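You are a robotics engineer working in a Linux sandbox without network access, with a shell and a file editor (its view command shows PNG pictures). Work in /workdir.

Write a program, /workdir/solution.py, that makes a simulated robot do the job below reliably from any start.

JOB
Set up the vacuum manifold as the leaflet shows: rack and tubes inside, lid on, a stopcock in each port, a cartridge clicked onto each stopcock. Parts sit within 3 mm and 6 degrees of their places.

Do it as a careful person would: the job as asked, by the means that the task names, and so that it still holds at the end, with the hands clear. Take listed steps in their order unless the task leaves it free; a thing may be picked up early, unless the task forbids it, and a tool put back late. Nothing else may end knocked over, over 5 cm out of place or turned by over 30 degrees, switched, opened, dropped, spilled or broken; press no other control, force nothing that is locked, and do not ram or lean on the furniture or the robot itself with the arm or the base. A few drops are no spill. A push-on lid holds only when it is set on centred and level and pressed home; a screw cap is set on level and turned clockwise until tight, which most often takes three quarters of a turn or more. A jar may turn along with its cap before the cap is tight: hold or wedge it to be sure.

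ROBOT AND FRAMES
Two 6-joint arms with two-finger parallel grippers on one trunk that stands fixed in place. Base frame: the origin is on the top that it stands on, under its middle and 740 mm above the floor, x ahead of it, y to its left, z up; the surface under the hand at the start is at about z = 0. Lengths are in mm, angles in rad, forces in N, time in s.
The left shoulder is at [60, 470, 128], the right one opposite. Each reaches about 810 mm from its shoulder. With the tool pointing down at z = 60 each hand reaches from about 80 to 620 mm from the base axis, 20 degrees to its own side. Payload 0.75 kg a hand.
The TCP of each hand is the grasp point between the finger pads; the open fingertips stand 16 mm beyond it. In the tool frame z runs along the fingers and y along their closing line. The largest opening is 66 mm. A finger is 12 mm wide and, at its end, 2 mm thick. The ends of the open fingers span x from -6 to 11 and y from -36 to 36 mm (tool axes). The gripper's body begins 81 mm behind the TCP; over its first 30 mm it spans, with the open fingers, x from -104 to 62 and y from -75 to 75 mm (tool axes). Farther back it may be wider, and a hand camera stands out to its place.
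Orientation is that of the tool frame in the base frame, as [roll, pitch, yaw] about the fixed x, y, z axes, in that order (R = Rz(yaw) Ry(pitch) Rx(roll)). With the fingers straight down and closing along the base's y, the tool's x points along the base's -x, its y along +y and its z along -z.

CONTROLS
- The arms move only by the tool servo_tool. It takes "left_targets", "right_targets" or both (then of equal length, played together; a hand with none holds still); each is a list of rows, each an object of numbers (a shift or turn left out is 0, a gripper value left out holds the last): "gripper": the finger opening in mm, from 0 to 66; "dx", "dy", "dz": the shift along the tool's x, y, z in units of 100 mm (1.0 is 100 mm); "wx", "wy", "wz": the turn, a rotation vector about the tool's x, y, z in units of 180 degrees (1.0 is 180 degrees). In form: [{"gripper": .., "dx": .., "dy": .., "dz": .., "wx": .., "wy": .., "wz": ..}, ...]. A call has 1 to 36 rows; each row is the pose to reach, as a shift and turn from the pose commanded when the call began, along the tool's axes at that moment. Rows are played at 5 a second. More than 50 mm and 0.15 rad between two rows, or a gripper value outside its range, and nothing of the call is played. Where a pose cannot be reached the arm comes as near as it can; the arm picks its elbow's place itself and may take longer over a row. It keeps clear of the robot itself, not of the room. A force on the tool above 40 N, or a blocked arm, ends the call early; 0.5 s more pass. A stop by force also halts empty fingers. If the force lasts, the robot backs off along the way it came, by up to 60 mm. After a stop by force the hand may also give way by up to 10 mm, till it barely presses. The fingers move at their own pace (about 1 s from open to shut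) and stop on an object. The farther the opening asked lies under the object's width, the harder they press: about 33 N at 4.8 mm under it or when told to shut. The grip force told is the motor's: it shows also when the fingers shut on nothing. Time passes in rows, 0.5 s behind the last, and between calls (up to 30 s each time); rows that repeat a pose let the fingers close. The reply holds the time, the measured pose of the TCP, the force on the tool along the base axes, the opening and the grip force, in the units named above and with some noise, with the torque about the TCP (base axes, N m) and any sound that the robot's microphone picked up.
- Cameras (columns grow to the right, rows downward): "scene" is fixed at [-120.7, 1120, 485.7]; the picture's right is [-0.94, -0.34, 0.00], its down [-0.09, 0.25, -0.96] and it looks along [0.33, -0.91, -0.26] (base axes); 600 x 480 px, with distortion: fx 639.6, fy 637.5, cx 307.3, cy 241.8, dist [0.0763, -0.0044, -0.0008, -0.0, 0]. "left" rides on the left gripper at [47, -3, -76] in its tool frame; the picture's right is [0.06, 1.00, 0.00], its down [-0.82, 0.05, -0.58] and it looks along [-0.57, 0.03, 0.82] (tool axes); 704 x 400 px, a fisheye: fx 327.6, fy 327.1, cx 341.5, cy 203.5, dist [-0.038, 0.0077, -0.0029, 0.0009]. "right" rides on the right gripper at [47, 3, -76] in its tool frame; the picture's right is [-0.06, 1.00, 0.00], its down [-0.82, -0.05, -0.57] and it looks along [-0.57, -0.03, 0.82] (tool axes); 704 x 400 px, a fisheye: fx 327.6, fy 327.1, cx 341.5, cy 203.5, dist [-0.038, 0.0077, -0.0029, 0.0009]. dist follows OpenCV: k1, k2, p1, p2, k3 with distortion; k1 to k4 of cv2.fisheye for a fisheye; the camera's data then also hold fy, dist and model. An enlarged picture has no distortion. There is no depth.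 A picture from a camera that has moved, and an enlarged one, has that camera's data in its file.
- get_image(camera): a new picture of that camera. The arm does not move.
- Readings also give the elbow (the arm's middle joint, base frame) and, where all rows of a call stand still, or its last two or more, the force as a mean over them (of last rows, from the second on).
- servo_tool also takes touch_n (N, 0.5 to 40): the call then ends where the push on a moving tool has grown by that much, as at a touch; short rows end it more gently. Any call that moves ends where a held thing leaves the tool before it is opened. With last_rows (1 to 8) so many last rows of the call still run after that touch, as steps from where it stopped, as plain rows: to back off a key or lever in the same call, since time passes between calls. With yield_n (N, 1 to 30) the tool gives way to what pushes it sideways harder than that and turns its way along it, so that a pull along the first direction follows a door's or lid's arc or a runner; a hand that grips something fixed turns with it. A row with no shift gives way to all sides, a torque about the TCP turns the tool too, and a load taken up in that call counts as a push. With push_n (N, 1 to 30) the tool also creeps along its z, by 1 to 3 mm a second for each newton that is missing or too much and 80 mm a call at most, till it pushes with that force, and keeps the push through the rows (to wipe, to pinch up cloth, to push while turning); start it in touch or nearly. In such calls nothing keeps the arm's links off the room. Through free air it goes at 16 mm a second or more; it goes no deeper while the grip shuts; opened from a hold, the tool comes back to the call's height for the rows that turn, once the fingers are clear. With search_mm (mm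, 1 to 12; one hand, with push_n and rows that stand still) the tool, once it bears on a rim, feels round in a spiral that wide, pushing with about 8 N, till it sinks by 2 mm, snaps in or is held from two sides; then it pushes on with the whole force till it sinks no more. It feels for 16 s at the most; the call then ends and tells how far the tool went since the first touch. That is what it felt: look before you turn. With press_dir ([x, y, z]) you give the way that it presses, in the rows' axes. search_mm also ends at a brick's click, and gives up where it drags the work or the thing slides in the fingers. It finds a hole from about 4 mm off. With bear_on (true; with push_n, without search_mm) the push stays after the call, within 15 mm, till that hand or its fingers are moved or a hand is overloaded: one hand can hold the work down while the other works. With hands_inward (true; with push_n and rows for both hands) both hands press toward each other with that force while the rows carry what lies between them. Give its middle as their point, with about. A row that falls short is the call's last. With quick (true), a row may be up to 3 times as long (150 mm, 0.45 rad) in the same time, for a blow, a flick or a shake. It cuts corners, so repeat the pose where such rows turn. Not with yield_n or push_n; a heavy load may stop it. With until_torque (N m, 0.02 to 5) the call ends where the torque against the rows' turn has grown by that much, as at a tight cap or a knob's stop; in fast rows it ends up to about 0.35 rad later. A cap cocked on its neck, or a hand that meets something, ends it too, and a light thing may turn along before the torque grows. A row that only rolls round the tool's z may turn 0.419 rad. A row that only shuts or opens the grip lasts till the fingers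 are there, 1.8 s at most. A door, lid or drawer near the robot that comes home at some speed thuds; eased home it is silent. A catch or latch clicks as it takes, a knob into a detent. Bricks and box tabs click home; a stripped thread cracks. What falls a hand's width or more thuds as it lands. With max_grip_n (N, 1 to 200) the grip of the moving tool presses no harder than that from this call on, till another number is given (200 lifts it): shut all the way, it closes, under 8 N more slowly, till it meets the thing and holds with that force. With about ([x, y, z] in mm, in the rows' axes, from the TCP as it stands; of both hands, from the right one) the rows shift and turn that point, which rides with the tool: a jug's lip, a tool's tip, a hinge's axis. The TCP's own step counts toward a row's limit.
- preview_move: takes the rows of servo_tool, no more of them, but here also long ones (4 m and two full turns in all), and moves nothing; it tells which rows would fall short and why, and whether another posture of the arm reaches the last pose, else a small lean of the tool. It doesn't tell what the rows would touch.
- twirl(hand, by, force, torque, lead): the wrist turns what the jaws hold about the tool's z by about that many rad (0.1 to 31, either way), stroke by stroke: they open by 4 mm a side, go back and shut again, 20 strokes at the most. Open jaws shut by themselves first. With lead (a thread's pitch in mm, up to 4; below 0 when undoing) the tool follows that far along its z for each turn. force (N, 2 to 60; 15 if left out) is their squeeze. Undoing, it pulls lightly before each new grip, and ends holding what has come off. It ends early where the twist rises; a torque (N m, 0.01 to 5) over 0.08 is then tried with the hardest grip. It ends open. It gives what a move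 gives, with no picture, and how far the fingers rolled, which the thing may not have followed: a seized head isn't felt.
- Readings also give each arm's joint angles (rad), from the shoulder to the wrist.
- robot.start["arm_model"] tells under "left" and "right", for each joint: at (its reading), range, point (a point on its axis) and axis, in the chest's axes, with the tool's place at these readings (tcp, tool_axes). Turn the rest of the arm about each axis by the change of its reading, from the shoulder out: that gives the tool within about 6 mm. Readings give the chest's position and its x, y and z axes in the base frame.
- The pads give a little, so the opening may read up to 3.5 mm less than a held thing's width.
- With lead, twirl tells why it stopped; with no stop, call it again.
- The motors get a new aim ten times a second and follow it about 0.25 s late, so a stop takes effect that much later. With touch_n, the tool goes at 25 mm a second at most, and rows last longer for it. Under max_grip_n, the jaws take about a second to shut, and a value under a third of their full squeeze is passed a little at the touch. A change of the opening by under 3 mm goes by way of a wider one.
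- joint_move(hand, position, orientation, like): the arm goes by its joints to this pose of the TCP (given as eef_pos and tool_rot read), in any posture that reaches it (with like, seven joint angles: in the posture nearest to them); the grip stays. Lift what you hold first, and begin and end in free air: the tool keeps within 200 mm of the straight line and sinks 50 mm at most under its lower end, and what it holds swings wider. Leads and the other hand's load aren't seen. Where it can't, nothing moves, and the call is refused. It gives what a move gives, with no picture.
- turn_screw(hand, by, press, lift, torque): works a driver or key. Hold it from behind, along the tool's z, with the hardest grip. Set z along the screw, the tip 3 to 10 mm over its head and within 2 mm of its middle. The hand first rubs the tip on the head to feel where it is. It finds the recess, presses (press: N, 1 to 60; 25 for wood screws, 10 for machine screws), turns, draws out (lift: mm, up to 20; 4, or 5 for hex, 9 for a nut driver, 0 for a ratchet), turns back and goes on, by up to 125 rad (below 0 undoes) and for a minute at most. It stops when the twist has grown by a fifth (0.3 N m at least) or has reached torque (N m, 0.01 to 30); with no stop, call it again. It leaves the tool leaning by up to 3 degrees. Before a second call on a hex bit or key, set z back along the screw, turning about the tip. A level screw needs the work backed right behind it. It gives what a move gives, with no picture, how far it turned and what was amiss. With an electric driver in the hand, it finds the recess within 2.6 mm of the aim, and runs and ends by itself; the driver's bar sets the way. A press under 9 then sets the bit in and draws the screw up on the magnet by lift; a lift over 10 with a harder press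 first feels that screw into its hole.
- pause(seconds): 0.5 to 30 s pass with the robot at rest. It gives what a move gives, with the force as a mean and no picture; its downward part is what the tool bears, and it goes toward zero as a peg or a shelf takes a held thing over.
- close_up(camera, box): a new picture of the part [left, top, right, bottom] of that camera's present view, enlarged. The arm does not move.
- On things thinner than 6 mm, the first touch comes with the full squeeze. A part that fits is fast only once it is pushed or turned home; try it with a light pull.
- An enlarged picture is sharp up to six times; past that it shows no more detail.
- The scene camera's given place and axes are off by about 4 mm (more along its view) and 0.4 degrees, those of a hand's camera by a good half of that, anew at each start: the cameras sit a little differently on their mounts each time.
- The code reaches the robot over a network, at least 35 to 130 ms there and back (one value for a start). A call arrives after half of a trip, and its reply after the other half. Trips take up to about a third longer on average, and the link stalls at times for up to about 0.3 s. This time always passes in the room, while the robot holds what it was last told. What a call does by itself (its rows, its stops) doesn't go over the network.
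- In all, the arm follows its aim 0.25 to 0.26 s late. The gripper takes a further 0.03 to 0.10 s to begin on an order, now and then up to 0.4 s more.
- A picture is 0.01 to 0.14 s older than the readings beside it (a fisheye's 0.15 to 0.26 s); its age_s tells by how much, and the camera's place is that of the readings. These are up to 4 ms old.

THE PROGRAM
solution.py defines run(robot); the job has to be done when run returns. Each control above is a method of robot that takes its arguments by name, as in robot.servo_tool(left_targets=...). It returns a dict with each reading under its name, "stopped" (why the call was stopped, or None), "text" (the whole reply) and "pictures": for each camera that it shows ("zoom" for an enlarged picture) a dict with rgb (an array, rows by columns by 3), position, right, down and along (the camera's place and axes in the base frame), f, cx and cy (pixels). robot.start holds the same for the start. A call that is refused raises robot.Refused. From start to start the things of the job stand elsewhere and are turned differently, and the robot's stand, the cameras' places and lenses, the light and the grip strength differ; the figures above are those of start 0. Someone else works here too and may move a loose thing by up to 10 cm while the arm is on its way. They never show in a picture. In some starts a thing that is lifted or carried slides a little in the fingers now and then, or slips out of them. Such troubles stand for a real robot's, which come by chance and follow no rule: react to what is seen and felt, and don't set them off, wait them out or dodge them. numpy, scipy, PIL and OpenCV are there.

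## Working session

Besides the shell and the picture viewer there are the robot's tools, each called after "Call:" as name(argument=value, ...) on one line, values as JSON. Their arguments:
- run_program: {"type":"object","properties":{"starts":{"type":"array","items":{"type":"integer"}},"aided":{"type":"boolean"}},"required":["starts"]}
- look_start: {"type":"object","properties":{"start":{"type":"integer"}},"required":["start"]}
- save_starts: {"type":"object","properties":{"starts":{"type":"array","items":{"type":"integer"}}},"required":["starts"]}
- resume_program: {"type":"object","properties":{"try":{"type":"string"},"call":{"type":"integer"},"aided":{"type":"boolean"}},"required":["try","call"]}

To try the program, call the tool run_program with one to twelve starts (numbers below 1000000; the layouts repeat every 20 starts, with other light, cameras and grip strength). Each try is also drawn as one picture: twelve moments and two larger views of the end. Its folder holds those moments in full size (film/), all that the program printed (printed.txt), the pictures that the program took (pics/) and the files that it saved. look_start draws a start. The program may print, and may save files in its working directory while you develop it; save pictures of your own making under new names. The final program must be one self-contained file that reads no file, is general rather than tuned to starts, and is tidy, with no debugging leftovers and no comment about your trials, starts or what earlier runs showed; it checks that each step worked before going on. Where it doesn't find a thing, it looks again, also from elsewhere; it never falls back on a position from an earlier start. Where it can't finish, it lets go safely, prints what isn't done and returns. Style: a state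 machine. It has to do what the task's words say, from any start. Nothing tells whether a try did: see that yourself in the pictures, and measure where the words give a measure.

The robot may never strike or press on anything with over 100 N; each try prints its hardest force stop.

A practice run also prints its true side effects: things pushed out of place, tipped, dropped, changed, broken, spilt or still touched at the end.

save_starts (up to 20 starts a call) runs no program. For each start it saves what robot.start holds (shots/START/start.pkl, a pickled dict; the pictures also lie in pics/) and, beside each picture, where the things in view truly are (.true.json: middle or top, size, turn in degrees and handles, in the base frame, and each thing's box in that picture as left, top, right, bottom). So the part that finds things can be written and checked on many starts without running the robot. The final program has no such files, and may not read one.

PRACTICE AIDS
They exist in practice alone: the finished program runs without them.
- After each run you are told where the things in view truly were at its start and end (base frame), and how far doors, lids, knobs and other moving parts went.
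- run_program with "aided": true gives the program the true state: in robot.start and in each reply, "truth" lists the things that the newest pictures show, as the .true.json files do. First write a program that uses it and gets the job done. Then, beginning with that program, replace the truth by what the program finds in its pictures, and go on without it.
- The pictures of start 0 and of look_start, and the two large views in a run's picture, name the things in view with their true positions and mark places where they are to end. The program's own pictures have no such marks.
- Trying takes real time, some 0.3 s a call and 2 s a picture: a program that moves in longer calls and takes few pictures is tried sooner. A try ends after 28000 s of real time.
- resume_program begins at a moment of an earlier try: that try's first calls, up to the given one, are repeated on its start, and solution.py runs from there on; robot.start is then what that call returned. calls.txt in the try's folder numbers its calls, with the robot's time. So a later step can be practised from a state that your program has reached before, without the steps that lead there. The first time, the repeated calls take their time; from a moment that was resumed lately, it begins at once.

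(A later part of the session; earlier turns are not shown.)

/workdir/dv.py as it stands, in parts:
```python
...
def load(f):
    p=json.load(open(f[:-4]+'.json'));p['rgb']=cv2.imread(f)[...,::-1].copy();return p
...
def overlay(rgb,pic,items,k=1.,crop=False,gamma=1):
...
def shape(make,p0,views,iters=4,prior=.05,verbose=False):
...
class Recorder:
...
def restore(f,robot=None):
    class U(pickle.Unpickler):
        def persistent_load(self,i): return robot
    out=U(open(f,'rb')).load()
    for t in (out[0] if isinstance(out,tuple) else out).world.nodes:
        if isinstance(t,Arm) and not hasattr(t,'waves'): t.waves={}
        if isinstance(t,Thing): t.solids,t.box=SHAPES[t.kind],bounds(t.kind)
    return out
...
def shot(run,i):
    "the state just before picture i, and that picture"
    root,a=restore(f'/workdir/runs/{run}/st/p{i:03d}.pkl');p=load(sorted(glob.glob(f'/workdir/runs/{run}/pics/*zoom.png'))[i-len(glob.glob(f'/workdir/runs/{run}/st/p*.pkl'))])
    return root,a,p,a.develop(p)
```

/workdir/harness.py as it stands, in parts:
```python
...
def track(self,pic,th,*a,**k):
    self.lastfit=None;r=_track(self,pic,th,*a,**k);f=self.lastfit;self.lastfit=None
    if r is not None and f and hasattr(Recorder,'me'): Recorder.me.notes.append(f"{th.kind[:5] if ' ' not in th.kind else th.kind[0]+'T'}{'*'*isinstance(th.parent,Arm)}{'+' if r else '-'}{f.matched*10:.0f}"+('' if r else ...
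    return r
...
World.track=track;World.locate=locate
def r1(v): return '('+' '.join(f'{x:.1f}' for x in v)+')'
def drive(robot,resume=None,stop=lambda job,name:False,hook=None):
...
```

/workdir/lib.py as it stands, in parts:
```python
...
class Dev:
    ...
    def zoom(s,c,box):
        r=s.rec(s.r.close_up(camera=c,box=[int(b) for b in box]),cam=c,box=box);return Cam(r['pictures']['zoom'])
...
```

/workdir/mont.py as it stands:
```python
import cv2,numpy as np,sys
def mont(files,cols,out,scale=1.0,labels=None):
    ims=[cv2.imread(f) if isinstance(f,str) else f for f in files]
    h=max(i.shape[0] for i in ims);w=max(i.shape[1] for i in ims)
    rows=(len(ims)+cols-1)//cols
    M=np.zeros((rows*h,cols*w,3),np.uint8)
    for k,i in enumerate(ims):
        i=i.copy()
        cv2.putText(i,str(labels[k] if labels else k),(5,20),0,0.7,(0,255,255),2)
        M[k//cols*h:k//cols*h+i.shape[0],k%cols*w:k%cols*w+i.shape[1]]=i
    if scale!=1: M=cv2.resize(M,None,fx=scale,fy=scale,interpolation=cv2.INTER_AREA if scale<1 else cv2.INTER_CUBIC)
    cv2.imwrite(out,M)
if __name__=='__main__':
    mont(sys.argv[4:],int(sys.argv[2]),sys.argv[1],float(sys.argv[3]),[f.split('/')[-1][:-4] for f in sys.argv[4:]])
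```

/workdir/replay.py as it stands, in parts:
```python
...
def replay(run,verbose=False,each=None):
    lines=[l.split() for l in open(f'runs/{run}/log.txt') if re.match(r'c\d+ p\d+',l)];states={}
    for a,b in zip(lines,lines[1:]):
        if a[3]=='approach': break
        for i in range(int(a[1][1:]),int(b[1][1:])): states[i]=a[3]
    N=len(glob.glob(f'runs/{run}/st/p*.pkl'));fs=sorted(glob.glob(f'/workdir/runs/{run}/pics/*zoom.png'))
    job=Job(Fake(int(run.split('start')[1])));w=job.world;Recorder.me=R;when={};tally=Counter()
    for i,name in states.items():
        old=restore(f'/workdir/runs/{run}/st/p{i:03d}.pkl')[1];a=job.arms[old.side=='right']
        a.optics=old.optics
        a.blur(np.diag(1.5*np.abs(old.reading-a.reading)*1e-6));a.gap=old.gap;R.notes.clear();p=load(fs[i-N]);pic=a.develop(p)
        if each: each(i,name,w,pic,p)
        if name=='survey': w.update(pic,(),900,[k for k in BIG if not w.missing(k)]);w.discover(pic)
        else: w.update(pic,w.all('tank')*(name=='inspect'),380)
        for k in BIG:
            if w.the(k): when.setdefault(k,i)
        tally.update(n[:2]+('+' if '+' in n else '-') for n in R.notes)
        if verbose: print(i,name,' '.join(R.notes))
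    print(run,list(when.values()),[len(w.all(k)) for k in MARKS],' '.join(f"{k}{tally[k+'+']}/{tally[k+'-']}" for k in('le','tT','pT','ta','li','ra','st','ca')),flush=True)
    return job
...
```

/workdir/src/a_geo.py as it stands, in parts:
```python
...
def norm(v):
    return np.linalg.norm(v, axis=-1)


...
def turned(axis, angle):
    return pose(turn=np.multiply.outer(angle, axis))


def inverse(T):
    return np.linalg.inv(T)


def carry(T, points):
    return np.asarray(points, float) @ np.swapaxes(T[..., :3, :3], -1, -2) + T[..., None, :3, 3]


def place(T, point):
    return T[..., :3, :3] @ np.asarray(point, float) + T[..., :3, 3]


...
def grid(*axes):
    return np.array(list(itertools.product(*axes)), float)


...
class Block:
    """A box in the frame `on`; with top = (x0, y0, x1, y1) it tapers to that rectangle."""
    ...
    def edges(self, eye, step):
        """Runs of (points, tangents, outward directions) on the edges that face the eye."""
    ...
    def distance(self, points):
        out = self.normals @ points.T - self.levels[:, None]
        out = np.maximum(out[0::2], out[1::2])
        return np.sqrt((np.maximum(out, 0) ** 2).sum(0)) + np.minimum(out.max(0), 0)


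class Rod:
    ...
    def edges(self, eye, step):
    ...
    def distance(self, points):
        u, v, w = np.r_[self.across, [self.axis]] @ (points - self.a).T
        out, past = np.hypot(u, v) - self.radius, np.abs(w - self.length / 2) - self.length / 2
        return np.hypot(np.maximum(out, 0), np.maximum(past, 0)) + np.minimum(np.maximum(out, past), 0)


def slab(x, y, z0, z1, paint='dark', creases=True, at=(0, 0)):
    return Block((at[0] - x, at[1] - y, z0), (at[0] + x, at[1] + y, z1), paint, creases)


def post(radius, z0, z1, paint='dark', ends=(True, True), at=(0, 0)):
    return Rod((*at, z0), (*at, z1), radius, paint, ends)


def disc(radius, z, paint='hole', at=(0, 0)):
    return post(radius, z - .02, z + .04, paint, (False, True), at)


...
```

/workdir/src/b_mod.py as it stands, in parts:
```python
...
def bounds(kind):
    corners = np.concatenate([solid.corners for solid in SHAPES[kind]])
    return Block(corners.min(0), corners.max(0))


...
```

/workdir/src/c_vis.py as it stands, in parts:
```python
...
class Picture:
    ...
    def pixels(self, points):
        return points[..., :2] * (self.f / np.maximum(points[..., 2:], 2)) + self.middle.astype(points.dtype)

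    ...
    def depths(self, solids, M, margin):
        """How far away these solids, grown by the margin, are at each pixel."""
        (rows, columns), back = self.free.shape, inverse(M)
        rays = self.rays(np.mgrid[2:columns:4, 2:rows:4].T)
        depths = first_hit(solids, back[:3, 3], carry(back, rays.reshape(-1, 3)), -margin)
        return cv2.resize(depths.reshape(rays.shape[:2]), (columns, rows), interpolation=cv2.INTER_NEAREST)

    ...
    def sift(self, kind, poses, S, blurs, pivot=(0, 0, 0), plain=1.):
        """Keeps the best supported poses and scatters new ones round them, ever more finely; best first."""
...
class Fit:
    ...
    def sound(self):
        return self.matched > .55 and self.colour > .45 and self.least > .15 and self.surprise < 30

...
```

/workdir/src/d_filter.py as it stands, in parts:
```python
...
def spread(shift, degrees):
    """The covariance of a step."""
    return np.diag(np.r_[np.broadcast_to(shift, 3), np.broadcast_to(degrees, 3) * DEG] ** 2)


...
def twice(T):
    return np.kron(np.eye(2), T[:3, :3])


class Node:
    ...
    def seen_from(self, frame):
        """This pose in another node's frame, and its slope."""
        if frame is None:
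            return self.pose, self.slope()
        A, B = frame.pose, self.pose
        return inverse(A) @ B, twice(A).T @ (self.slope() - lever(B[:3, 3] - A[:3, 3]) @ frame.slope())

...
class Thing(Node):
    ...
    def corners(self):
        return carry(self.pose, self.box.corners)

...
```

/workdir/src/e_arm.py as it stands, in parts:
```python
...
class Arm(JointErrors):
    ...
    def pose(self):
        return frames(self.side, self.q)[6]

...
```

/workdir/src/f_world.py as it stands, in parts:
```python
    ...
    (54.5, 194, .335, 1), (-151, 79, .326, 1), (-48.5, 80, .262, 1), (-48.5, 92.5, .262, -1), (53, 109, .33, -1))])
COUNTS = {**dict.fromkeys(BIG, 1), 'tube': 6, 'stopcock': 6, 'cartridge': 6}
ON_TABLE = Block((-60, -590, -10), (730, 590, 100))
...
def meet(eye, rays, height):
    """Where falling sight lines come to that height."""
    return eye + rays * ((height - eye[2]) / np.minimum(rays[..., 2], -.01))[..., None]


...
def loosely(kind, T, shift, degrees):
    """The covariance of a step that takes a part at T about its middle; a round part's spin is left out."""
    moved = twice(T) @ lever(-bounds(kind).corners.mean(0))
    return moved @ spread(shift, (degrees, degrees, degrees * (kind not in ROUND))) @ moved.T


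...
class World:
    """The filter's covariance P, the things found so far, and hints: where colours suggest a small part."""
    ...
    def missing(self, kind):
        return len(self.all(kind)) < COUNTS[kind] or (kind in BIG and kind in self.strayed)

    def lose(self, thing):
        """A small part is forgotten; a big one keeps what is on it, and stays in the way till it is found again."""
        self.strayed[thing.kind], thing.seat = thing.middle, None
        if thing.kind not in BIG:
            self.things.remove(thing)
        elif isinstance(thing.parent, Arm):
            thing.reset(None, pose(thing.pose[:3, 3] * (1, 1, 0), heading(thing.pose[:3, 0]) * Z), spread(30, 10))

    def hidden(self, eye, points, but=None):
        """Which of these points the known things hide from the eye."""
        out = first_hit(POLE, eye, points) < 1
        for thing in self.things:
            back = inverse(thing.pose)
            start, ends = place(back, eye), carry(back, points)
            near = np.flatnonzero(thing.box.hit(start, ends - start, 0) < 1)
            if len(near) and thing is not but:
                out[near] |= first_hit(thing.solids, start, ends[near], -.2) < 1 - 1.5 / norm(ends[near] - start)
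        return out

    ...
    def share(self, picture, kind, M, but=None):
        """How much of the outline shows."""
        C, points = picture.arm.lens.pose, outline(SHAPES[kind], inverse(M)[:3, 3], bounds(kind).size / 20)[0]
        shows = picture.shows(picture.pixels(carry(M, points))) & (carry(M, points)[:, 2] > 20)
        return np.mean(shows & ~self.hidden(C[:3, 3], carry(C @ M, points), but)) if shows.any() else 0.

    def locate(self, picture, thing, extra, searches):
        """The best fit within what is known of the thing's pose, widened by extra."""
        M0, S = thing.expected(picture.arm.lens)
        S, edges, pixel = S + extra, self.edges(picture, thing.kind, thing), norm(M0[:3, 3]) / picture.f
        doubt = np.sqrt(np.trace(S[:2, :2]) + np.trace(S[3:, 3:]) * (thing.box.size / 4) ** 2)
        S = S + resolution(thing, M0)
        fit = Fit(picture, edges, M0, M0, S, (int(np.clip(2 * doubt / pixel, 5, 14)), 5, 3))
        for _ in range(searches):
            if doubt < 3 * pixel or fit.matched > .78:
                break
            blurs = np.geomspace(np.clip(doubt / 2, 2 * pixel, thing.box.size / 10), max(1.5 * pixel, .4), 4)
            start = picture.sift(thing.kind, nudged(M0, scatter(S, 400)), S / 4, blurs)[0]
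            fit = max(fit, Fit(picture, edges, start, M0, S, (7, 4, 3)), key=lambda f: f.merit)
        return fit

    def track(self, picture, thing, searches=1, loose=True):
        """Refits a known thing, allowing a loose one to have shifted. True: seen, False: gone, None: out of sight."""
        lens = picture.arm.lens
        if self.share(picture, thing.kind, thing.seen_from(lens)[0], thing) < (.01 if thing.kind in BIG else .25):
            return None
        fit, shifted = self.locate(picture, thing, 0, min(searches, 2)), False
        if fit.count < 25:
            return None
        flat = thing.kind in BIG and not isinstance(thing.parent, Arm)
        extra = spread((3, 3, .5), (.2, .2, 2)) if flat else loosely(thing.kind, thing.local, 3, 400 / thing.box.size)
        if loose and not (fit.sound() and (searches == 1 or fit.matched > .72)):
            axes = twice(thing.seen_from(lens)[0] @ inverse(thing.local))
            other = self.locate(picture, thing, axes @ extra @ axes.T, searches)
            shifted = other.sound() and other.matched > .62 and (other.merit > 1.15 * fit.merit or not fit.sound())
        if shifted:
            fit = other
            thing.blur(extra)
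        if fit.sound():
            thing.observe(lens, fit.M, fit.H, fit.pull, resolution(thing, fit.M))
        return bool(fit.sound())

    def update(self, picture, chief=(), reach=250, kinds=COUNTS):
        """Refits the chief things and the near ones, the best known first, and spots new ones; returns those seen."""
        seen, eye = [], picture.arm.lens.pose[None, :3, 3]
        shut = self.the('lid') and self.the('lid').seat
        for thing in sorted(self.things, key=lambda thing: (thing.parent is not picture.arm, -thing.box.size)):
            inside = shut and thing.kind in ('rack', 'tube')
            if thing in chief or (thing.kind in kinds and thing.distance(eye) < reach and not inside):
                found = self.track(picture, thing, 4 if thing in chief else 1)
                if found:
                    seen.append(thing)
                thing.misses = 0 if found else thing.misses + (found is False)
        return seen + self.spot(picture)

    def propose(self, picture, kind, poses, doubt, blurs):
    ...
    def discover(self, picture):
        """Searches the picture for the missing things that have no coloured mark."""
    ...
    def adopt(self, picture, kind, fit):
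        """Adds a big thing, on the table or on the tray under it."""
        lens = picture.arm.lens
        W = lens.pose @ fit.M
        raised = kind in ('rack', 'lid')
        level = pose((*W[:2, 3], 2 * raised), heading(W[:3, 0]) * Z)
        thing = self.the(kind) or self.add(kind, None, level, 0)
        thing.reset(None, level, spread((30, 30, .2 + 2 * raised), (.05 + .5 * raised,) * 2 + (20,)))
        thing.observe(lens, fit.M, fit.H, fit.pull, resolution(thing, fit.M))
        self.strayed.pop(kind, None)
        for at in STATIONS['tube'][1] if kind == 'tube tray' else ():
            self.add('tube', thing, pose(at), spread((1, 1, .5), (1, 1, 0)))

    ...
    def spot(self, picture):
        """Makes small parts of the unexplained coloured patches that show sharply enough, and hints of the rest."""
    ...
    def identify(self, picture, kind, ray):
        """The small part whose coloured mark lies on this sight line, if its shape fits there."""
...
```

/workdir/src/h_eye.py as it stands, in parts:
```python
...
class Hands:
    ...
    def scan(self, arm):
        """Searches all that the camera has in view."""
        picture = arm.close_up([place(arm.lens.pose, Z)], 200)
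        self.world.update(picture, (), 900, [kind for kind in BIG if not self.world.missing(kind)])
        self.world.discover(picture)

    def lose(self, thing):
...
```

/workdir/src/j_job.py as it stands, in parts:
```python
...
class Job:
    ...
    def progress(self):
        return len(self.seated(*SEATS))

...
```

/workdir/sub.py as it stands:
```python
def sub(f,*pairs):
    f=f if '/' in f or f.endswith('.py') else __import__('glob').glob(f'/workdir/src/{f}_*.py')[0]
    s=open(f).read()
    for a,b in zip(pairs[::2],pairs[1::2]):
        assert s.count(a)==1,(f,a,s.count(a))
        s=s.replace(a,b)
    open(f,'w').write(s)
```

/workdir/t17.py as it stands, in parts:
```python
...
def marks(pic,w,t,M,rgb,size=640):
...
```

View /workdir/v/a.png

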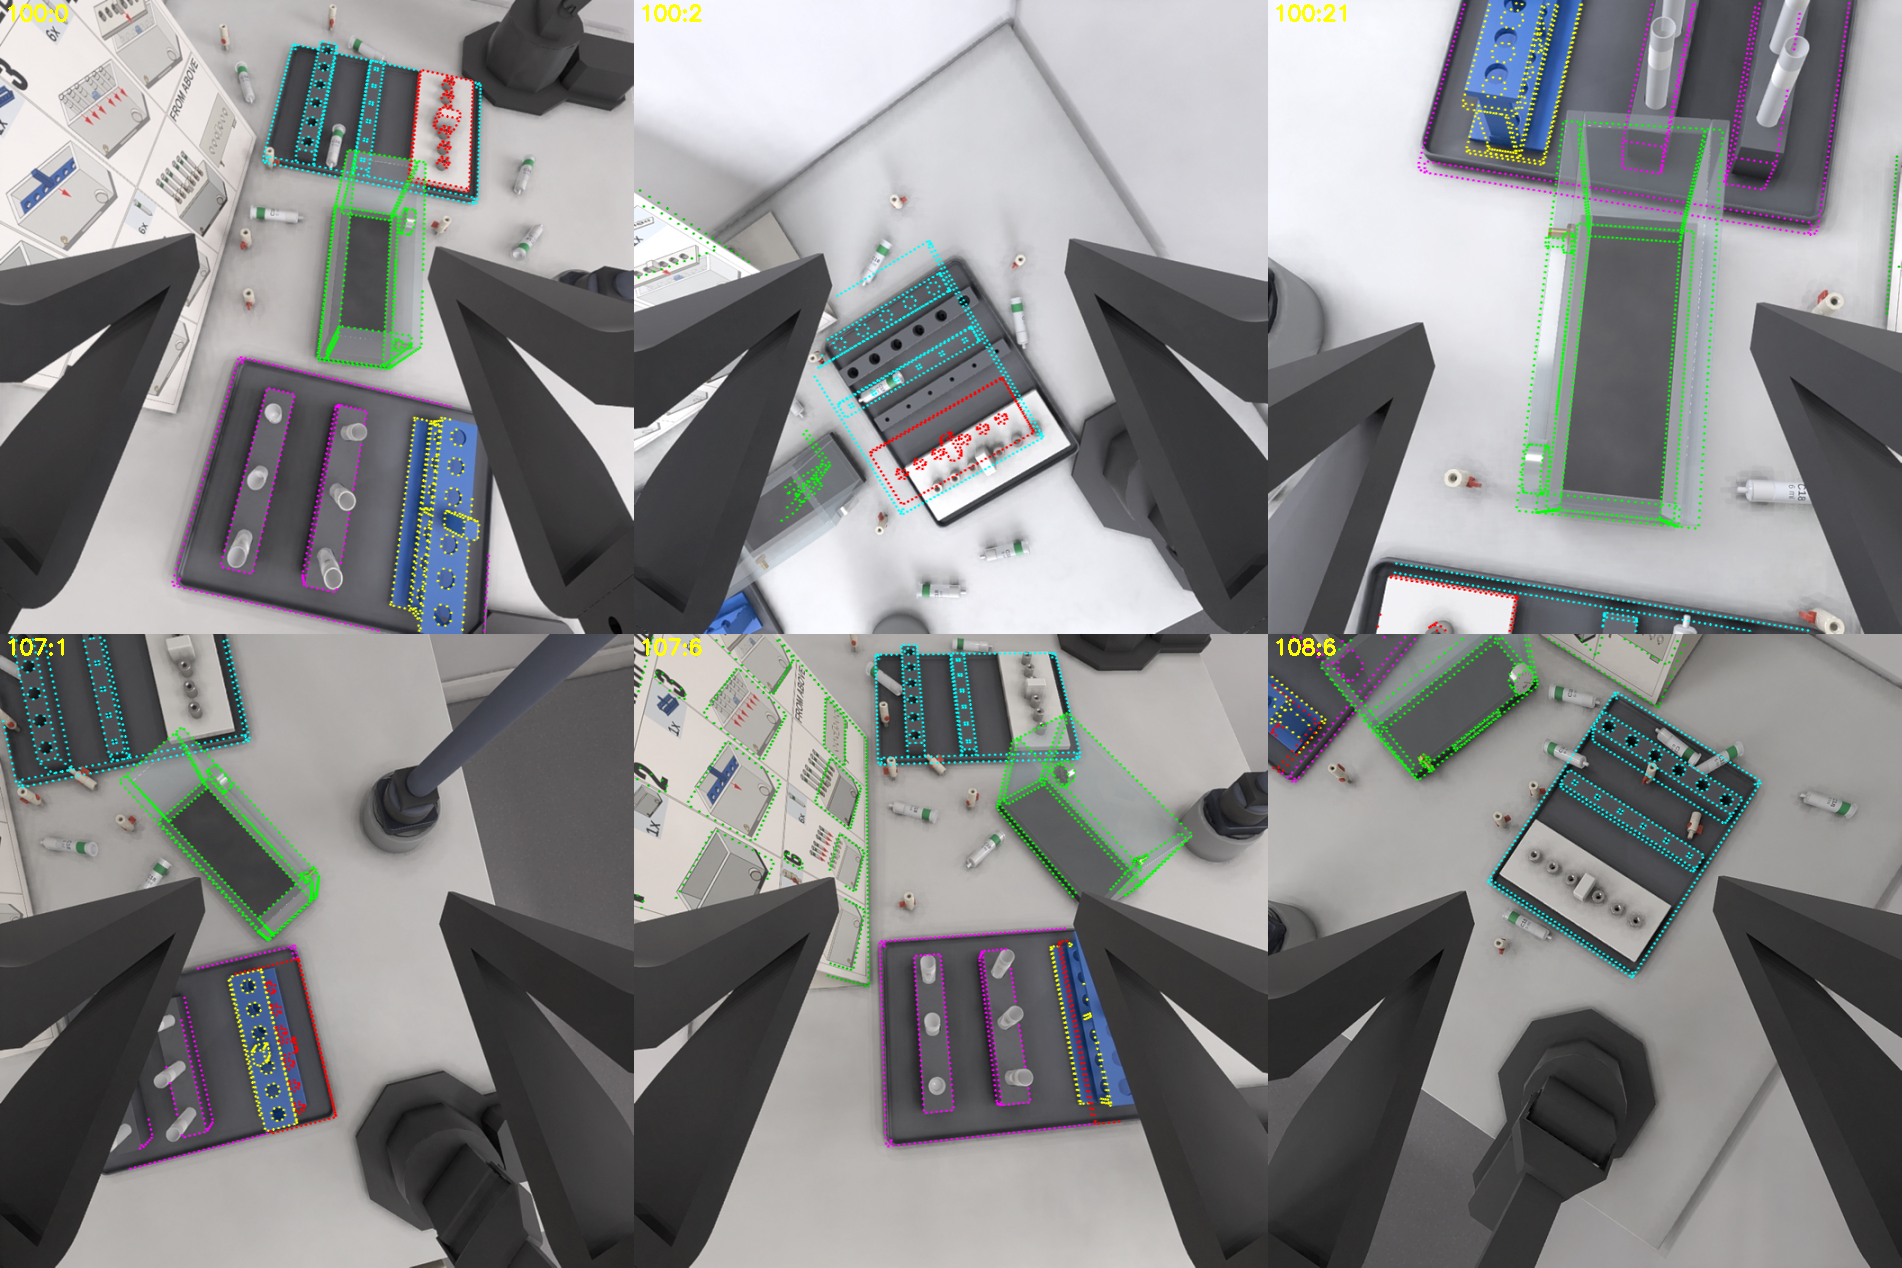

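```bash
cd /workdir; python - <<'E'
from sub import sub
sub('f','''        lens = picture.arm.lens
        if self.share(picture, thing.kind, thing.seen_from(lens)[0], thing) < (.01 if thing.kind in BIG else .25):
            return None
''','''        lens, share = picture.arm.lens, self.showing(picture, thing)
        if share < (.02 if thing.kind in BIG and (searches > 1 or thing.kind not in ROUGH) else .25):
            return None
''','''        return bool(fit.sound())

''','''        return True if fit.sound() else False if share > .25 else None

''','''        """Refits the chief things and the near ones, the best known first, and spots new ones; returns those seen."""
        seen, eye = [], picture.arm.lens.pose[None, :3, 3]
        shut = self.the('lid') and self.the('lid').seat
        for thing in sorted(self.things, key=lambda thing: (thing.parent is not picture.arm, -thing.box.size)):
            inside = shut and thing.kind in ('rack', 'tube')
            if thing in chief or (thing.kind in kinds and thing.distance(eye) < reach and not inside):
                found = self.track(picture, thing, 4 if thing in chief else 1)
                if found:
                    seen.append(thing)
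                thing.misses = 0 if found else thing.misses + (found is False)
        return seen + self.spot(picture)
''','''        """Refits the chief things and the near ones, the most telling first, and spots new ones; returns those seen."""
        def telling(thing):
            return thing.parent is picture.arm, self.showing(picture, thing) * thing.box.size / ROUGH.get(thing.kind, 1)

        seen, eye = [], picture.arm.lens.pose[None, :3, 3]
        kinds = set(kinds) - ({'rack', 'tube'} if any(lid.seat for lid in self.all('lid')) else set())
        near = [thing for thing in self.things if thing in chief or (thing.kind in kinds and thing.distance(eye) < reach)]
        for thing in sorted(near, key=telling, reverse=True):
            found = self.track(picture, thing, 4 if thing in chief else 1)
            if found:
                seen.append(thing)
            thing.misses = 0 if found else thing.misses + (found is False)
        return seen + self.spot(picture)
''','''    def locate(self, picture, thing, extra, searches):''','''    def showing(self, picture, thing):
        return self.share(picture, thing.kind, thing.seen_from(picture.arm.lens)[0], thing)

    def locate(self, picture, thing, extra, searches):''',
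'''            for thing in self.things:
                if thing.kind in ('tube', 'cartridge', 'leaflet') if kind == 'tube' else 'tray' in thing.kind and kind not in ('rack', 'lid'):
                    picture.free = picture.free & np.isinf(picture.depths(thing.solids[:2], back @ thing.pose, 2))
''','''            for thing in self.things:
                if thing.kind in MISLEADING[kind] and not (thing.kind in BIG and self.missing(thing.kind)):
                    picture.free = picture.free & np.isinf(picture.depths(thing.solids[:3], back @ thing.pose, 2))
''','''COUNTS = {''','''MISLEADING = {  # the known things that are masked in a search
    'tube tray': BIG, 'parts tray': BIG, 'tank': ('tube tray', 'parts tray', 'leaflet'), 'rack': ('lid', 'leaflet'),
    'lid': ('rack', 'tank', 'leaflet'), 'tube': ('tube', 'cartridge', 'leaflet')}
COUNTS = {''')
sub('f',"'tube tray': BIG, 'parts tray': BIG,","'tube tray': ('parts tray', 'tank', 'leaflet'), 'parts tray': ('tube tray', 'tank', 'leaflet'),\n   ")
sub('h','''        self.world.discover(picture)
''','''        for thing in self.world.things:
            if thing.kind in BIG and thing.misses > 1 and not (thing.seat or self.world.missing(thing.kind)):
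                self.lose(thing)
        self.world.discover(picture)
''')
sub('f','''        self.strayed.pop(kind, None)
        for at in STATIONS['tube'][1] if kind == 'tube tray' else ():''','''        self.strayed.pop(kind, None)
        thing.misses = 0
        for at in STATIONS['tube'][1] if kind == 'tube tray' and not self.all('tube') else ():''')
sub('replay.py',"if name=='survey': w.update(pic,(),900,[k for k in BIG if not w.missing(k)]);w.discover(pic)","if name=='survey': a.close_up=lambda *_:pic;job.hands.scan(a)")
sub('harness.py','''def r1(v)''','''_adopt=World.adopt
def adopt(self,pic,kind,f):
    _adopt(self,pic,kind,f)
    if hasattr(Recorder,'me'): Recorder.me.notes.append(f'NEW:{kind[:5]}{f.matched*100:.0f}')
World.adopt=adopt
def r1(v)''')
E
export OMP_NUM_THREADS=1; python replay.py v 100 101 102 103 > /tmp/ra & python replay.py v 104 105 107 108 > /tmp/rb; wait; cat /tmp/ra /tmp/rb | grep -E '^032|(tank|lid|rack|T)-|NEW' | cut -c1-150
```

```text
0 survey finge*+10 NEW:tube 76 NEW:parts88 NEW:rack80
1 survey finge*+10 pT+8 tT+7 NEW:lid73 NEW:tank84 NEW:leafl66
11 search pT-5(c0.5l0.2s1)
032_start100 [0, 0, 0, 1, 1, 1] [4, 6] le2/0 tT4/0 pT5/1 ta10/0 li6/0 ra3/0 st3/0 ca4/0
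0 survey finge*+9 NEW:tube 76 NEW:lid85 NEW:tank89
1 survey finge*+9 tank+8 lid+9 tT+8 NEW:rack93 NEW:leafl77
5 survey lid+9 rack+8 tank+7 leafl+6 NEW:parts76
032_start101 [0, 0, 0, 1, 1, 5] [5, 6] le4/0 tT5/0 pT3/0 ta9/0 li8/0 ra10/0 st3/1 ca4/0
0 survey finge*+10 NEW:tube 82 NEW:parts80 NEW:rack94 NEW:lid88
1 survey finge*+10 lid+9 rack+10 pT+8 tT+8 NEW:tank77 NEW:leafl75
032_start102 [0, 0, 0, 0, 1, 1] [5, 6] le4/2 tT7/0 pT8/0 ta10/0 li13/0 ra7/0 st1/0 ca1/0
0 survey finge*+10 NEW:tube 86 NEW:rack90 NEW:lid86 NEW:tank88
3 survey finge*+8 lid+8 tank+8 rack+8 tT+8 NEW:parts85 NEW:leafl61
032_start103 [0, 0, 0, 0, 3, 3] [5, 6] le2/0 tT5/0 pT2/0 ta10/0 li9/0 ra5/0 st3/1 ca3/0
0 survey finge*+10 NEW:tube 80 NEW:parts81 NEW:lid90 NEW:tank81
1 survey finge*+9 tank+8 lid+9 tT+8 pT+8 NEW:rack98
2 survey finge*+9 lid+9 tank+8 pT+7 NEW:leafl70
10 search cartr+9 pT-4(c0.4l0.2s0)
032_start104 [0, 0, 0, 0, 1, 2] [5, 6] le3/0 tT6/0 pT5/1 ta11/0 li9/0 ra3/0 st1/1 ca7/0
0 survey finge*+9 NEW:tube 77 NEW:rack84 NEW:lid87
1 survey finge*+9 rack+9 tT+8 lid+9 NEW:tank69 NEW:leafl73
2 survey finge*+10 lid+8 tank+8 rack+7 NEW:parts88
4 survey finge*+8 lid+7 pT-5(c0.5l0.3s0) leafl+7
19 survey rack-5(c0.3l0.3s0) pT+9 tT+6 tank+9 leafl+7
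28 search cartr+9 pT-5(c0.5l0.3s1)
30 search cartr+9 pT-4(c0.4l0.2s1)
032_start105 [0, 0, 0, 1, 1, 2] [5, 5] le17/0 tT20/0 pT15/3 ta23/0 li16/0 ra16/1 st4/0 ca3/0
0 survey finge*+10 NEW:tube 87 NEW:parts81 NEW:rack91 NEW:lid91
1 survey finge*+10 rack+9 lid+9 pT+8 tT+8 NEW:tank82
2 survey finge*+9 lid+6 pT+7 tank+9 NEW:leafl72
5 survey finge*+10 lid+9 pT-5(c0.5l0.3s0)
19 search tT-6(c0.6l0.4s0)
032_start107 [0, 0, 0, 0, 1, 2] [6, 6] le4/0 tT5/1 pT7/1 ta10/0 li9/0 ra8/0 st2/1 ca3/1
0 survey finge*+10 NEW:parts83 NEW:rack99 NEW:lid91 NEW:tank86 NEW:leafl68
1 survey finge*+10 rack+9 tank+8 NEW:tube 91
3 survey tank+9 pT+8 lid-5(c0.5l0.6s0) tT+6 leafl+7
9 search pT-5(c0.5l0.4s6)
13 search cartr+10 pT-5(c0.5l0.4s6)
21 search cartr+9 pT-5(c0.5l0.4s2) stopc+8
22 search cartr+9 pT-5(c0.5l0.3s2)
032_start108 [0, 0, 0, 0, 0, 1] [5, 5] le5/0 tT6/0 pT6/4 ta8/0 li7/1 ra8/0 st6/0 ca4/0
```

```bash
cd /workdir; python t17.py "parts tray" 108:13 105:28 104:10
```

```text
(no output)
```

View /workdir/v/a.png

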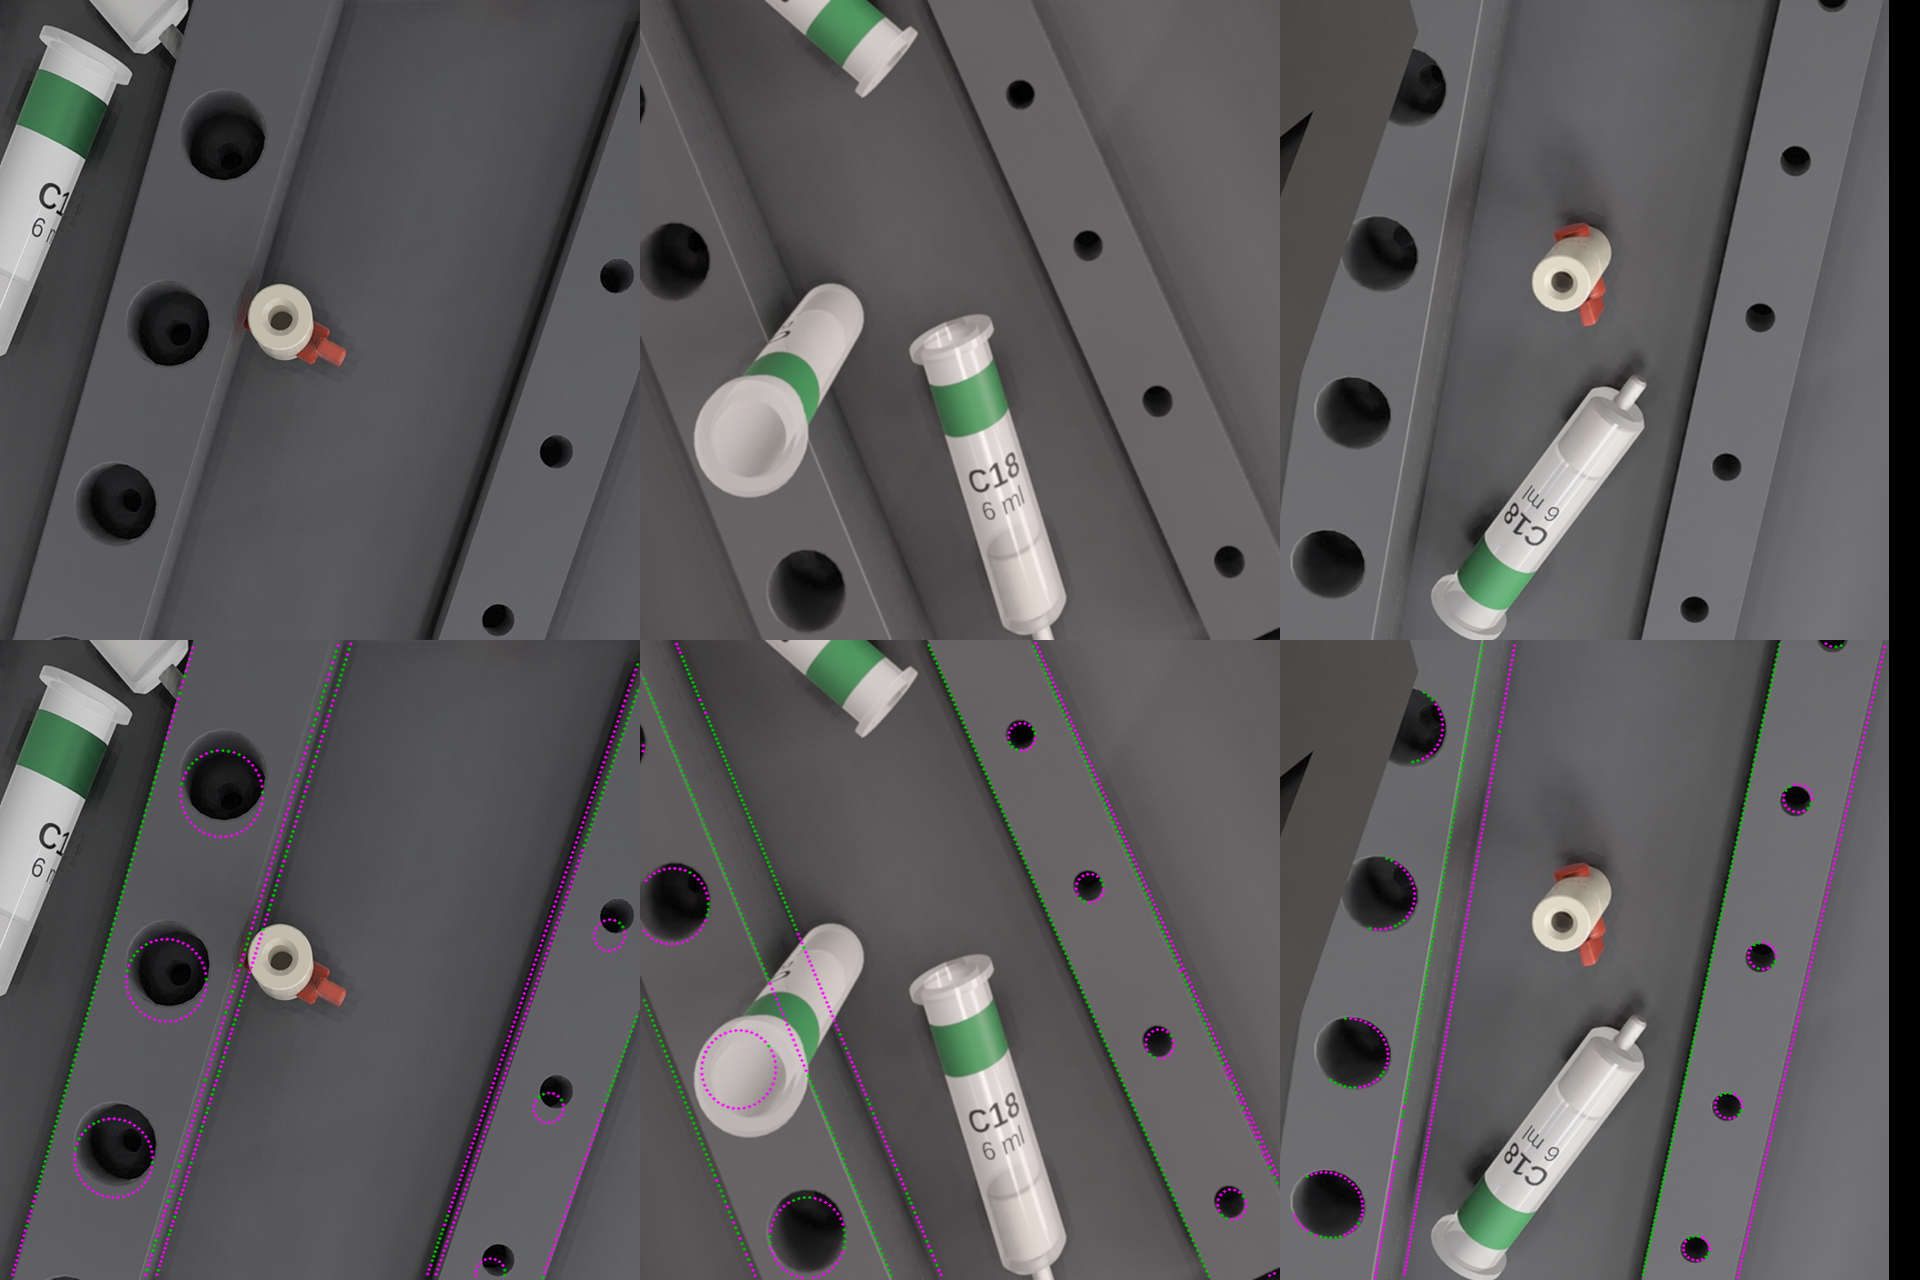

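```bash
cd /workdir; cat > t21.py <<'E'
from harness import *
kind=sys.argv[1];vs=[]
for n in (100,101,102,103,104,105,107,108):
    run=f'032_start{n}';N=len(glob.glob(f'runs/{run}/st/p*.pkl'));fs=sorted(glob.glob(f'/workdir/runs/{run}/pics/*zoom.png'));k=0
    for i in range(8,N):
        job,a=restore(f'/workdir/runs/{run}/st/p{i:03d}.pkl');w=job.world;j=json.load(open(fs[i-N][:-4]+'.json'));t=w.the(kind)
        if not np.isfinite(a.reading).all() or not t or k>7 or (job.progress()<7 and kind=='parts tray' and i>25): continue
        M=t.seen_from(a.lens)[0];Q=carry(M,carry(np.eye(4),grid((18,103),range(-100,101,10),[25])));u=Q[:,:2]*j['f']/Q[:,2:]+(j['cx'],j['cy']);ins=((u>0)&(u<704)).all(1)&(Q[:,2]>0)
        if ins[:21].sum()<5 or ins[21:].sum()<5 or j['f']/norm(Q[ins].mean(0))<1.6: continue
        job,a,p,pic=shot(run,i);w=job.world;t=w.the(kind);M=t.seen_from(a.lens)[0]
        for o in w.things:
            if o is not t and o.kind!='leaflet' and w.showing(pic,o)>0: pic.free&=np.isinf(pic.depths(o.solids,o.seen_from(a.lens)[0],2))
        f=w.locate(pic,t,twice(M)@spread((3,3,.5),(.2,.2,1))@twice(M).T,3)
        if f.matched>.5: pic.levels=pic.levels[:1];vs.append(dict(pic=pic,M=f.M,S=spread(2,.3)));k+=1
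print(len(vs))
def rim(ox,oy,ix,iy,z0,zt,zf):
    return [slab(ox-3.5,oy-3.5,0,zf,'dark',False),*(Block((min(s*ix,s*ox),-oy,z0),(max(s*ix,s*ox),oy,zt),'dark',False) for s in(-1,1)),*(Block((-ix,min(s*iy,s*oy),z0),(ix,max(s*iy,s*oy),zt),'dark',False) for s in(-1,1))]
if kind=='parts tray':
  def mk(x1,w1,l1,z1,x2,w2,l2,z2,r1,r2,h1,h2,pitch,ox,oy,ix,iy,z0,zt,zf):
    return rim(ox,oy,ix,iy,z0,zt,zf)+[slab(w1,l1,zf,z1,at=(x1,0)),slab(w2,l2,zf,z2,at=(x2,0)),*(disc(r,z,'hole',(x,(k-2.5)*pitch)) for r,z,x in((r1,z1,x1+h1),(r2,z2,x2+h2)) for k in range(6))]
  p0=[18.5,11.3,112,18,103.5,13.5,112,32,3.2,8.2,0,0,38,164.5,122,159.5,117,3,11,4]
else:
  def mk(x1,w1,l1,z1,x2,ox,oy,ix,iy,z0,zt,zf): return rim(ox,oy,ix,iy,z0,zt,zf)+[slab(w1,l1,zf,z1,at=(x,0)) for x in(x1,x2)]
  p0=[18.5,16.2,90,35,103.5,164.5,122,159.5,117,3,11,4]
print(*shape(mk,p0,vs,5,prior=2),sep='\n');print(np.round([v['fit'].matched for v in vs],2))
E
export OMP_NUM_THREADS=1; python t21.py "parts tray" > /tmp/ra & python t21.py "tube tray" >/tmp/rb; wait; cat /tmp/ra /tmp/rb
```

```text
9
[ 18.71  10.98 111.98  18.14 103.72  12.95 111.9   30.94   3.45   8.39  -0.01   0.02  38.02 163.86 122.41 159.68 117.9    2.67  11.17   5.28]
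[0.35 0.03 0.22 0.3  0.32 0.03 0.22 0.3  0.03 0.03 0.04 0.03 0.07 0.38 0.28 0.45 0.28 0.46 0.39 0.32]
[0.94 0.9  0.99 0.53 0.89 0.93 0.87 0.93 0.93]
46
[ 19.02  15.95  89.84  35.96 103.91 164.   122.42 159.6  116.75   2.62  10.21   4.11]
[0.19 0.03 0.28 0.31 0.27 0.34 0.31 0.54 0.42 0.5  0.46 0.35]
[0.93 0.9  1.   1.   0.97 0.97 0.91 0.93 0.8  0.93 1.   0.91 0.83 0.89 0.98 0.99 0.98 0.92 0.99 0.98 0.97 0.93 1.   0.73 1.   1.   0.94 0.94 0.96 0.97 0.9  1.   1.   0.72 0.96 1.   1.   1.   0.88
 0.96 0.96 0.85 0.96 0.98 1.   1.  ]
```

```bash
cd /workdir; python - <<'E'
from sub import sub
sub('b',"BARS = (18.5, 103.5)","BARS = (19, 104)",
"""    rims = [slab(2.5, 122, 3, 11, 'dark', False, (x, 0)) for x in (-162, 162)]
    rims += [slab(159.5, 2.5, 3, 11, 'dark', False, (0, y)) for y in (-119.5, 119.5)]
    return [slab(161, 118.5, 0, 4, 'dark', False), *rims, *bars]""","""    rims = [slab(2.3, 122.4, 2.6, 10.6, 'dark', False, (x, 0)) for x in (-161.7, 161.7)]
    rims += [slab(159.4, 2.3, 2.6, 10.6, 'dark', False, (0, y)) for y in (-120.1, 120.1)]
    return [slab(160.5, 119, 0, 4, 'dark', False), *rims, *bars]""",
"slab(16.2, 90, 4, 35,","slab(16, 90, 4, 36,","slab(11.3, 112, 4, 18,","slab(11, 112, 4, 18,","slab(13.5, 112, 4, 32,","slab(13, 112, 4, 31,","zip((3.2, 8.2), (18, 32), BARS)","zip((3.45, 8.4), (18, 31), BARS)",
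"for y in (-62, 0, 62)], 31)","for y in (-62, 0, 62)], 32)","range(-95, 96, 38)], 28)}","range(-95, 96, 38)], 27)}",
"post(6.2, 11, 36.9, 'cream'),","post(6.2, 11, 36.9, 'cream'), disc(3.2, 36.9, 'pale'),")
sub('f',"ROUGH = {'tube tray': 4, 'parts tray': 3, 'leaflet': 12}","ROUGH = {'tube tray': 3, 'parts tray': 2, 'leaflet': 12}")
E
cat > idset.py <<'E'
"collects the calls of identify with no small part known"
from harness import *
cases=[]
for run in sys.argv[2:]:
    run=run if '_' in run else '032_start'+run
    import re
    end=int([l.split() for l in open(f'runs/{run}/log.txt') if ' inspect' in l][0][1][1:])
    for i in range(8,end):
        job,a,p,pic=shot(run,i);w=job.world
        if pic.f<600: continue
        w.spot=lambda p:[];w.update(pic,(),380);del w.spot
        w.things=[t for t in w.things if t.kind not in MARKS];w.hints=[];rays=[]
        w.identify=lambda pic,kind,ray:rays.append((kind,ray));w.spot(pic);del w.identify
        if rays: cases.append((run,i,a.reading,[n.local for n in w.nodes],rays))
pickle.dump(cases,open(sys.argv[1],'wb'));print(len(cases),sum(len(c[-1]) for c in cases))
E
cat > idtest.py <<'E'
from harness import *
import dv
def work(files,out,tag):
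  res={};t0=time.process_time()
  for f in files:
    for run,i,_,loc,rays in pickle.load(open(f,'rb')):
        job,a,p,pic=shot(run,i);w=job.world
        for n,l in zip(w.nodes,loc): n.local=l
        w.things=[t for t in w.things if t.kind not in MARKS]
        w.enter=lambda pic,kind,fit:fit
        for k,(kind,ray) in enumerate(rays):
            fit=w.identify(pic,kind,ray);res[run,i,k,kind]=(fit.merit,fit.matched,fit.M,a.lens.pose@fit.M) if fit else None
  pickle.dump(res,open(out,'wb'));print(tag,'cpu per call',round((time.process_time()-t0)/len(res),2))
if __name__=='__main__':
    tag=sys.argv[1]
    if len(sys.argv)>2: work([f'ids{sys.argv[2]}.pkl'],f'/tmp/id_{tag}_{sys.argv[2]}.pkl',tag);raise SystemExit
    al={}
    for f in glob.glob('/tmp/id_*.pkl'): al.setdefault(f.split('_')[1],{}).update(pickle.load(open(f,'rb')))
    best={k:max((r[k] for r in al.values() if r.get(k)),key=lambda v:v[0],default=None) for k in al[tag]}
    for t,r in sorted(al.items()):
      o=t
      for kind in MARKS:
        ks=[k for k in best if k[3]==kind and k in r];same=lambda k:norm(place(r[k][3],bounds(kind).corners.mean(0))-place(best[k][3],bounds(kind).corners.mean(0)))<7 and r[k][3][:3,2]@best[k][3][:3,2]>.95
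        o+=f' | {kind} {len(ks)} findable {sum(bool(best[k]) for k in ks)} right {sum(bool(r[k]) and same(k) for k in ks)} wrong {sum(bool(r[k]) and not same(k) for k in ks)}'
      print(o)
    pickle.dump((al,best),open('/tmp/idall.pk','wb'))
E
export OMP_NUM_THREADS=1; python idset.py idsA.pkl 100 101 102 103 & python idset.py idsB.pkl 104 105 107 108; wait; python idtest.py old A & python idtest.py old B; wait; python idtest.py old
```

```text
46 85
52 108
old cpu per call 0.6
old cpu per call 0.58
old | stopcock 126 findable 52 right 52 wrong 0 | cartridge 67 findable 57 right 57 wrong 0
```

```bash
cd /workdir; python - <<'E'
from sub import sub
sub('c','''    def sift(self, kind, poses, S, blurs, pivot=(0, 0, 0), plain=1.):''','''    def sift(self, kind, poses, S, blurs, pivot=(0, 0, 0), plain=1., keep=30):''','blur, plain))[:30]]','blur, plain))[:keep]]')
sub('f','''        poses = picture.sift(kind, inverse(lens.pose) @ poses, spread((1.2, 1.2, 5), 6), (2, 2, 1.4, 1, .7), marks[0], .05)[:30]
        fits = []
        for flip in pose(marks[0]) @ turned(Y, [0, np.pi]) @ pose(np.negative(marks[0])):
            M = picture.sift(kind, poses @ flip, spread((.3, .3, 3), 3), (.8, .8, .6, .45), marks[0])[0]
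            fits.append(Fit(picture, self.edges(picture, kind), M, M, loosely(kind, M, 5, 8), (7, 4, 3)))
        fit = max(fits, key=lambda fit: fit.merit)
''','''        ups = poses[:, 2, :3] * (kind not in ROUND, kind not in ROUND, 1.2)
        sorts, guesses = np.c_[ups, -ups[:, :2]].argmax(1), []  # by the side that is up
        for sort in np.unique(sorts):
            rough = picture.sift(kind, inverse(lens.pose) @ poses[sorts == sort], spread((1.2, 1.2, 5), 6), (2, 2, 1.4, 1), marks[0], .15, 12)
            for flip in pose(marks[0]) @ turned(Y, [0, np.pi]) @ pose(np.negative(marks[0])):
                guesses.append(picture.sift(kind, rough[:40] @ flip, spread((.4, .4, 3), 3.5), (1, 1, .7, .5), marks[0], 1, 8)[0])
        fits = [Fit(picture, self.edges(picture, kind), M, M, loosely(kind, M, 5, 8), (7, 4, 3))
                for M in picture.sift(kind, np.array(guesses), None, (.5,))[:3]]
        fit = max(fits, key=lambda fit: fit.merit)
''','''    tilt = np.where(RANDOM.random(n) < (.1 if kind in ROUND else .4), 0, RANDOM.normal(90, 11, n)) * DEG
''','''    tilt = np.where(RANDOM.random(n) < .15, 0, RANDOM.normal(90, RANDOM.choice([6, 15, 30], n))) * DEG
''')
E
export OMP_NUM_THREADS=1; python idtest.py s1 A & python idtest.py s1 B; wait; python idtest.py s1
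```

```text
s1 cpu per call 0.74
s1 cpu per call 0.74
old | stopcock 126 findable 76 right 49 wrong 3 | cartridge 67 findable 59 right 57 wrong 0
s1 | stopcock 126 findable 76 right 72 wrong 1 | cartridge 67 findable 59 right 51 wrong 2
```

```bash
cd /workdir; python - <<'E'
from sub import sub
sub('f',"marks[0], .15, 12)","marks[0], .15, keep)","rough[:40] @ flip, spread((.4, .4, 3), 3.5), (1, 1, .7, .5), marks[0], 1, 8)[0])","rough[:3 * keep] @ flip, spread((.4, .4, 3), 3.5), (1, 1, .7, .5), marks[0], 1, keep)[0])",
"        for sort in np.unique(sorts):\n","        keep = 60 // len(set(sorts))\n        for sort in set(sorts):\n")
E
cat > idsee.py <<'E'
from harness import *
al,best=pickle.load(open('/tmp/idall.pk','rb'));r=al[sys.argv[1]];fs=[];lab=[];mode=sys.argv[2]
for f in glob.glob('ids?.pkl'):
  for run,i,_,loc,rays in pickle.load(open(f,'rb')):
    p=None
    for k,(kind,ray) in enumerate(rays):
        key=run,i,k,kind;b=best[key];x=r[key]
        if mode=='none' and b or mode=='bad' and (not b or (x and x[0]>.9*b[0])): continue
        if p is None:
            job,a,p,pic=shot(run,i)
            for n,l in zip(job.world.nodes,loc): n.local=l
        C=a.lens.pose;u=pic.pixels(C[:3,:3].T@ray);R=(45 if kind=='stopcock' else 80)*pic.f/norm(meet(C[:3,3],ray,15)-C[:3,3])
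        if mode=='none' and any(best[run,i,j,kind] for j,(kk,rr) in enumerate(rays) if kk==kind and norm(rr-ray)<.08): continue
        im=overlay(p['rgb'],pic,[(SHAPES[kind],v[2],c) for v,c in((b,(0,255,0)),(x,(255,0,255))) if v],1,False,.8)
        im=cv2.copyMakeBorder(im,600,600,600,600,cv2.BORDER_CONSTANT);t=cv2.getRectSubPix(im,(int(1.5*R),int(1.5*R)),tuple(map(float,u+600)))
        fs.append(f'/tmp/o{len(fs):02d}.png');cv2.imwrite(fs[-1],cv2.resize(t,(230,230),interpolation=cv2.INTER_AREA));lab.append(f'{run[-3:]}:{i}'+(f' {b[0]:.2f}' if b else '')+(f' {x[0]:.2f}' if x else ''))
mont(fs,8,'v/a.png',1,lab)
E
export OMP_NUM_THREADS=1; python idtest.py s2 A & python idtest.py s2 B; wait; python idtest.py s2; python idsee.py s2 none; cp v/a.png v/b.png;  python idsee.py s2 bad
```

```text
s2 cpu per call 0.85
s2 cpu per call 0.82
old | stopcock 126 findable 87 right 49 wrong 3 | cartridge 67 findable 59 right 57 wrong 0
s1 | stopcock 126 findable 87 right 70 wrong 3 | cartridge 67 findable 59 right 50 wrong 3
s2 | stopcock 126 findable 87 right 74 wrong 3 | cartridge 67 findable 59 right 52 wrong 0
```

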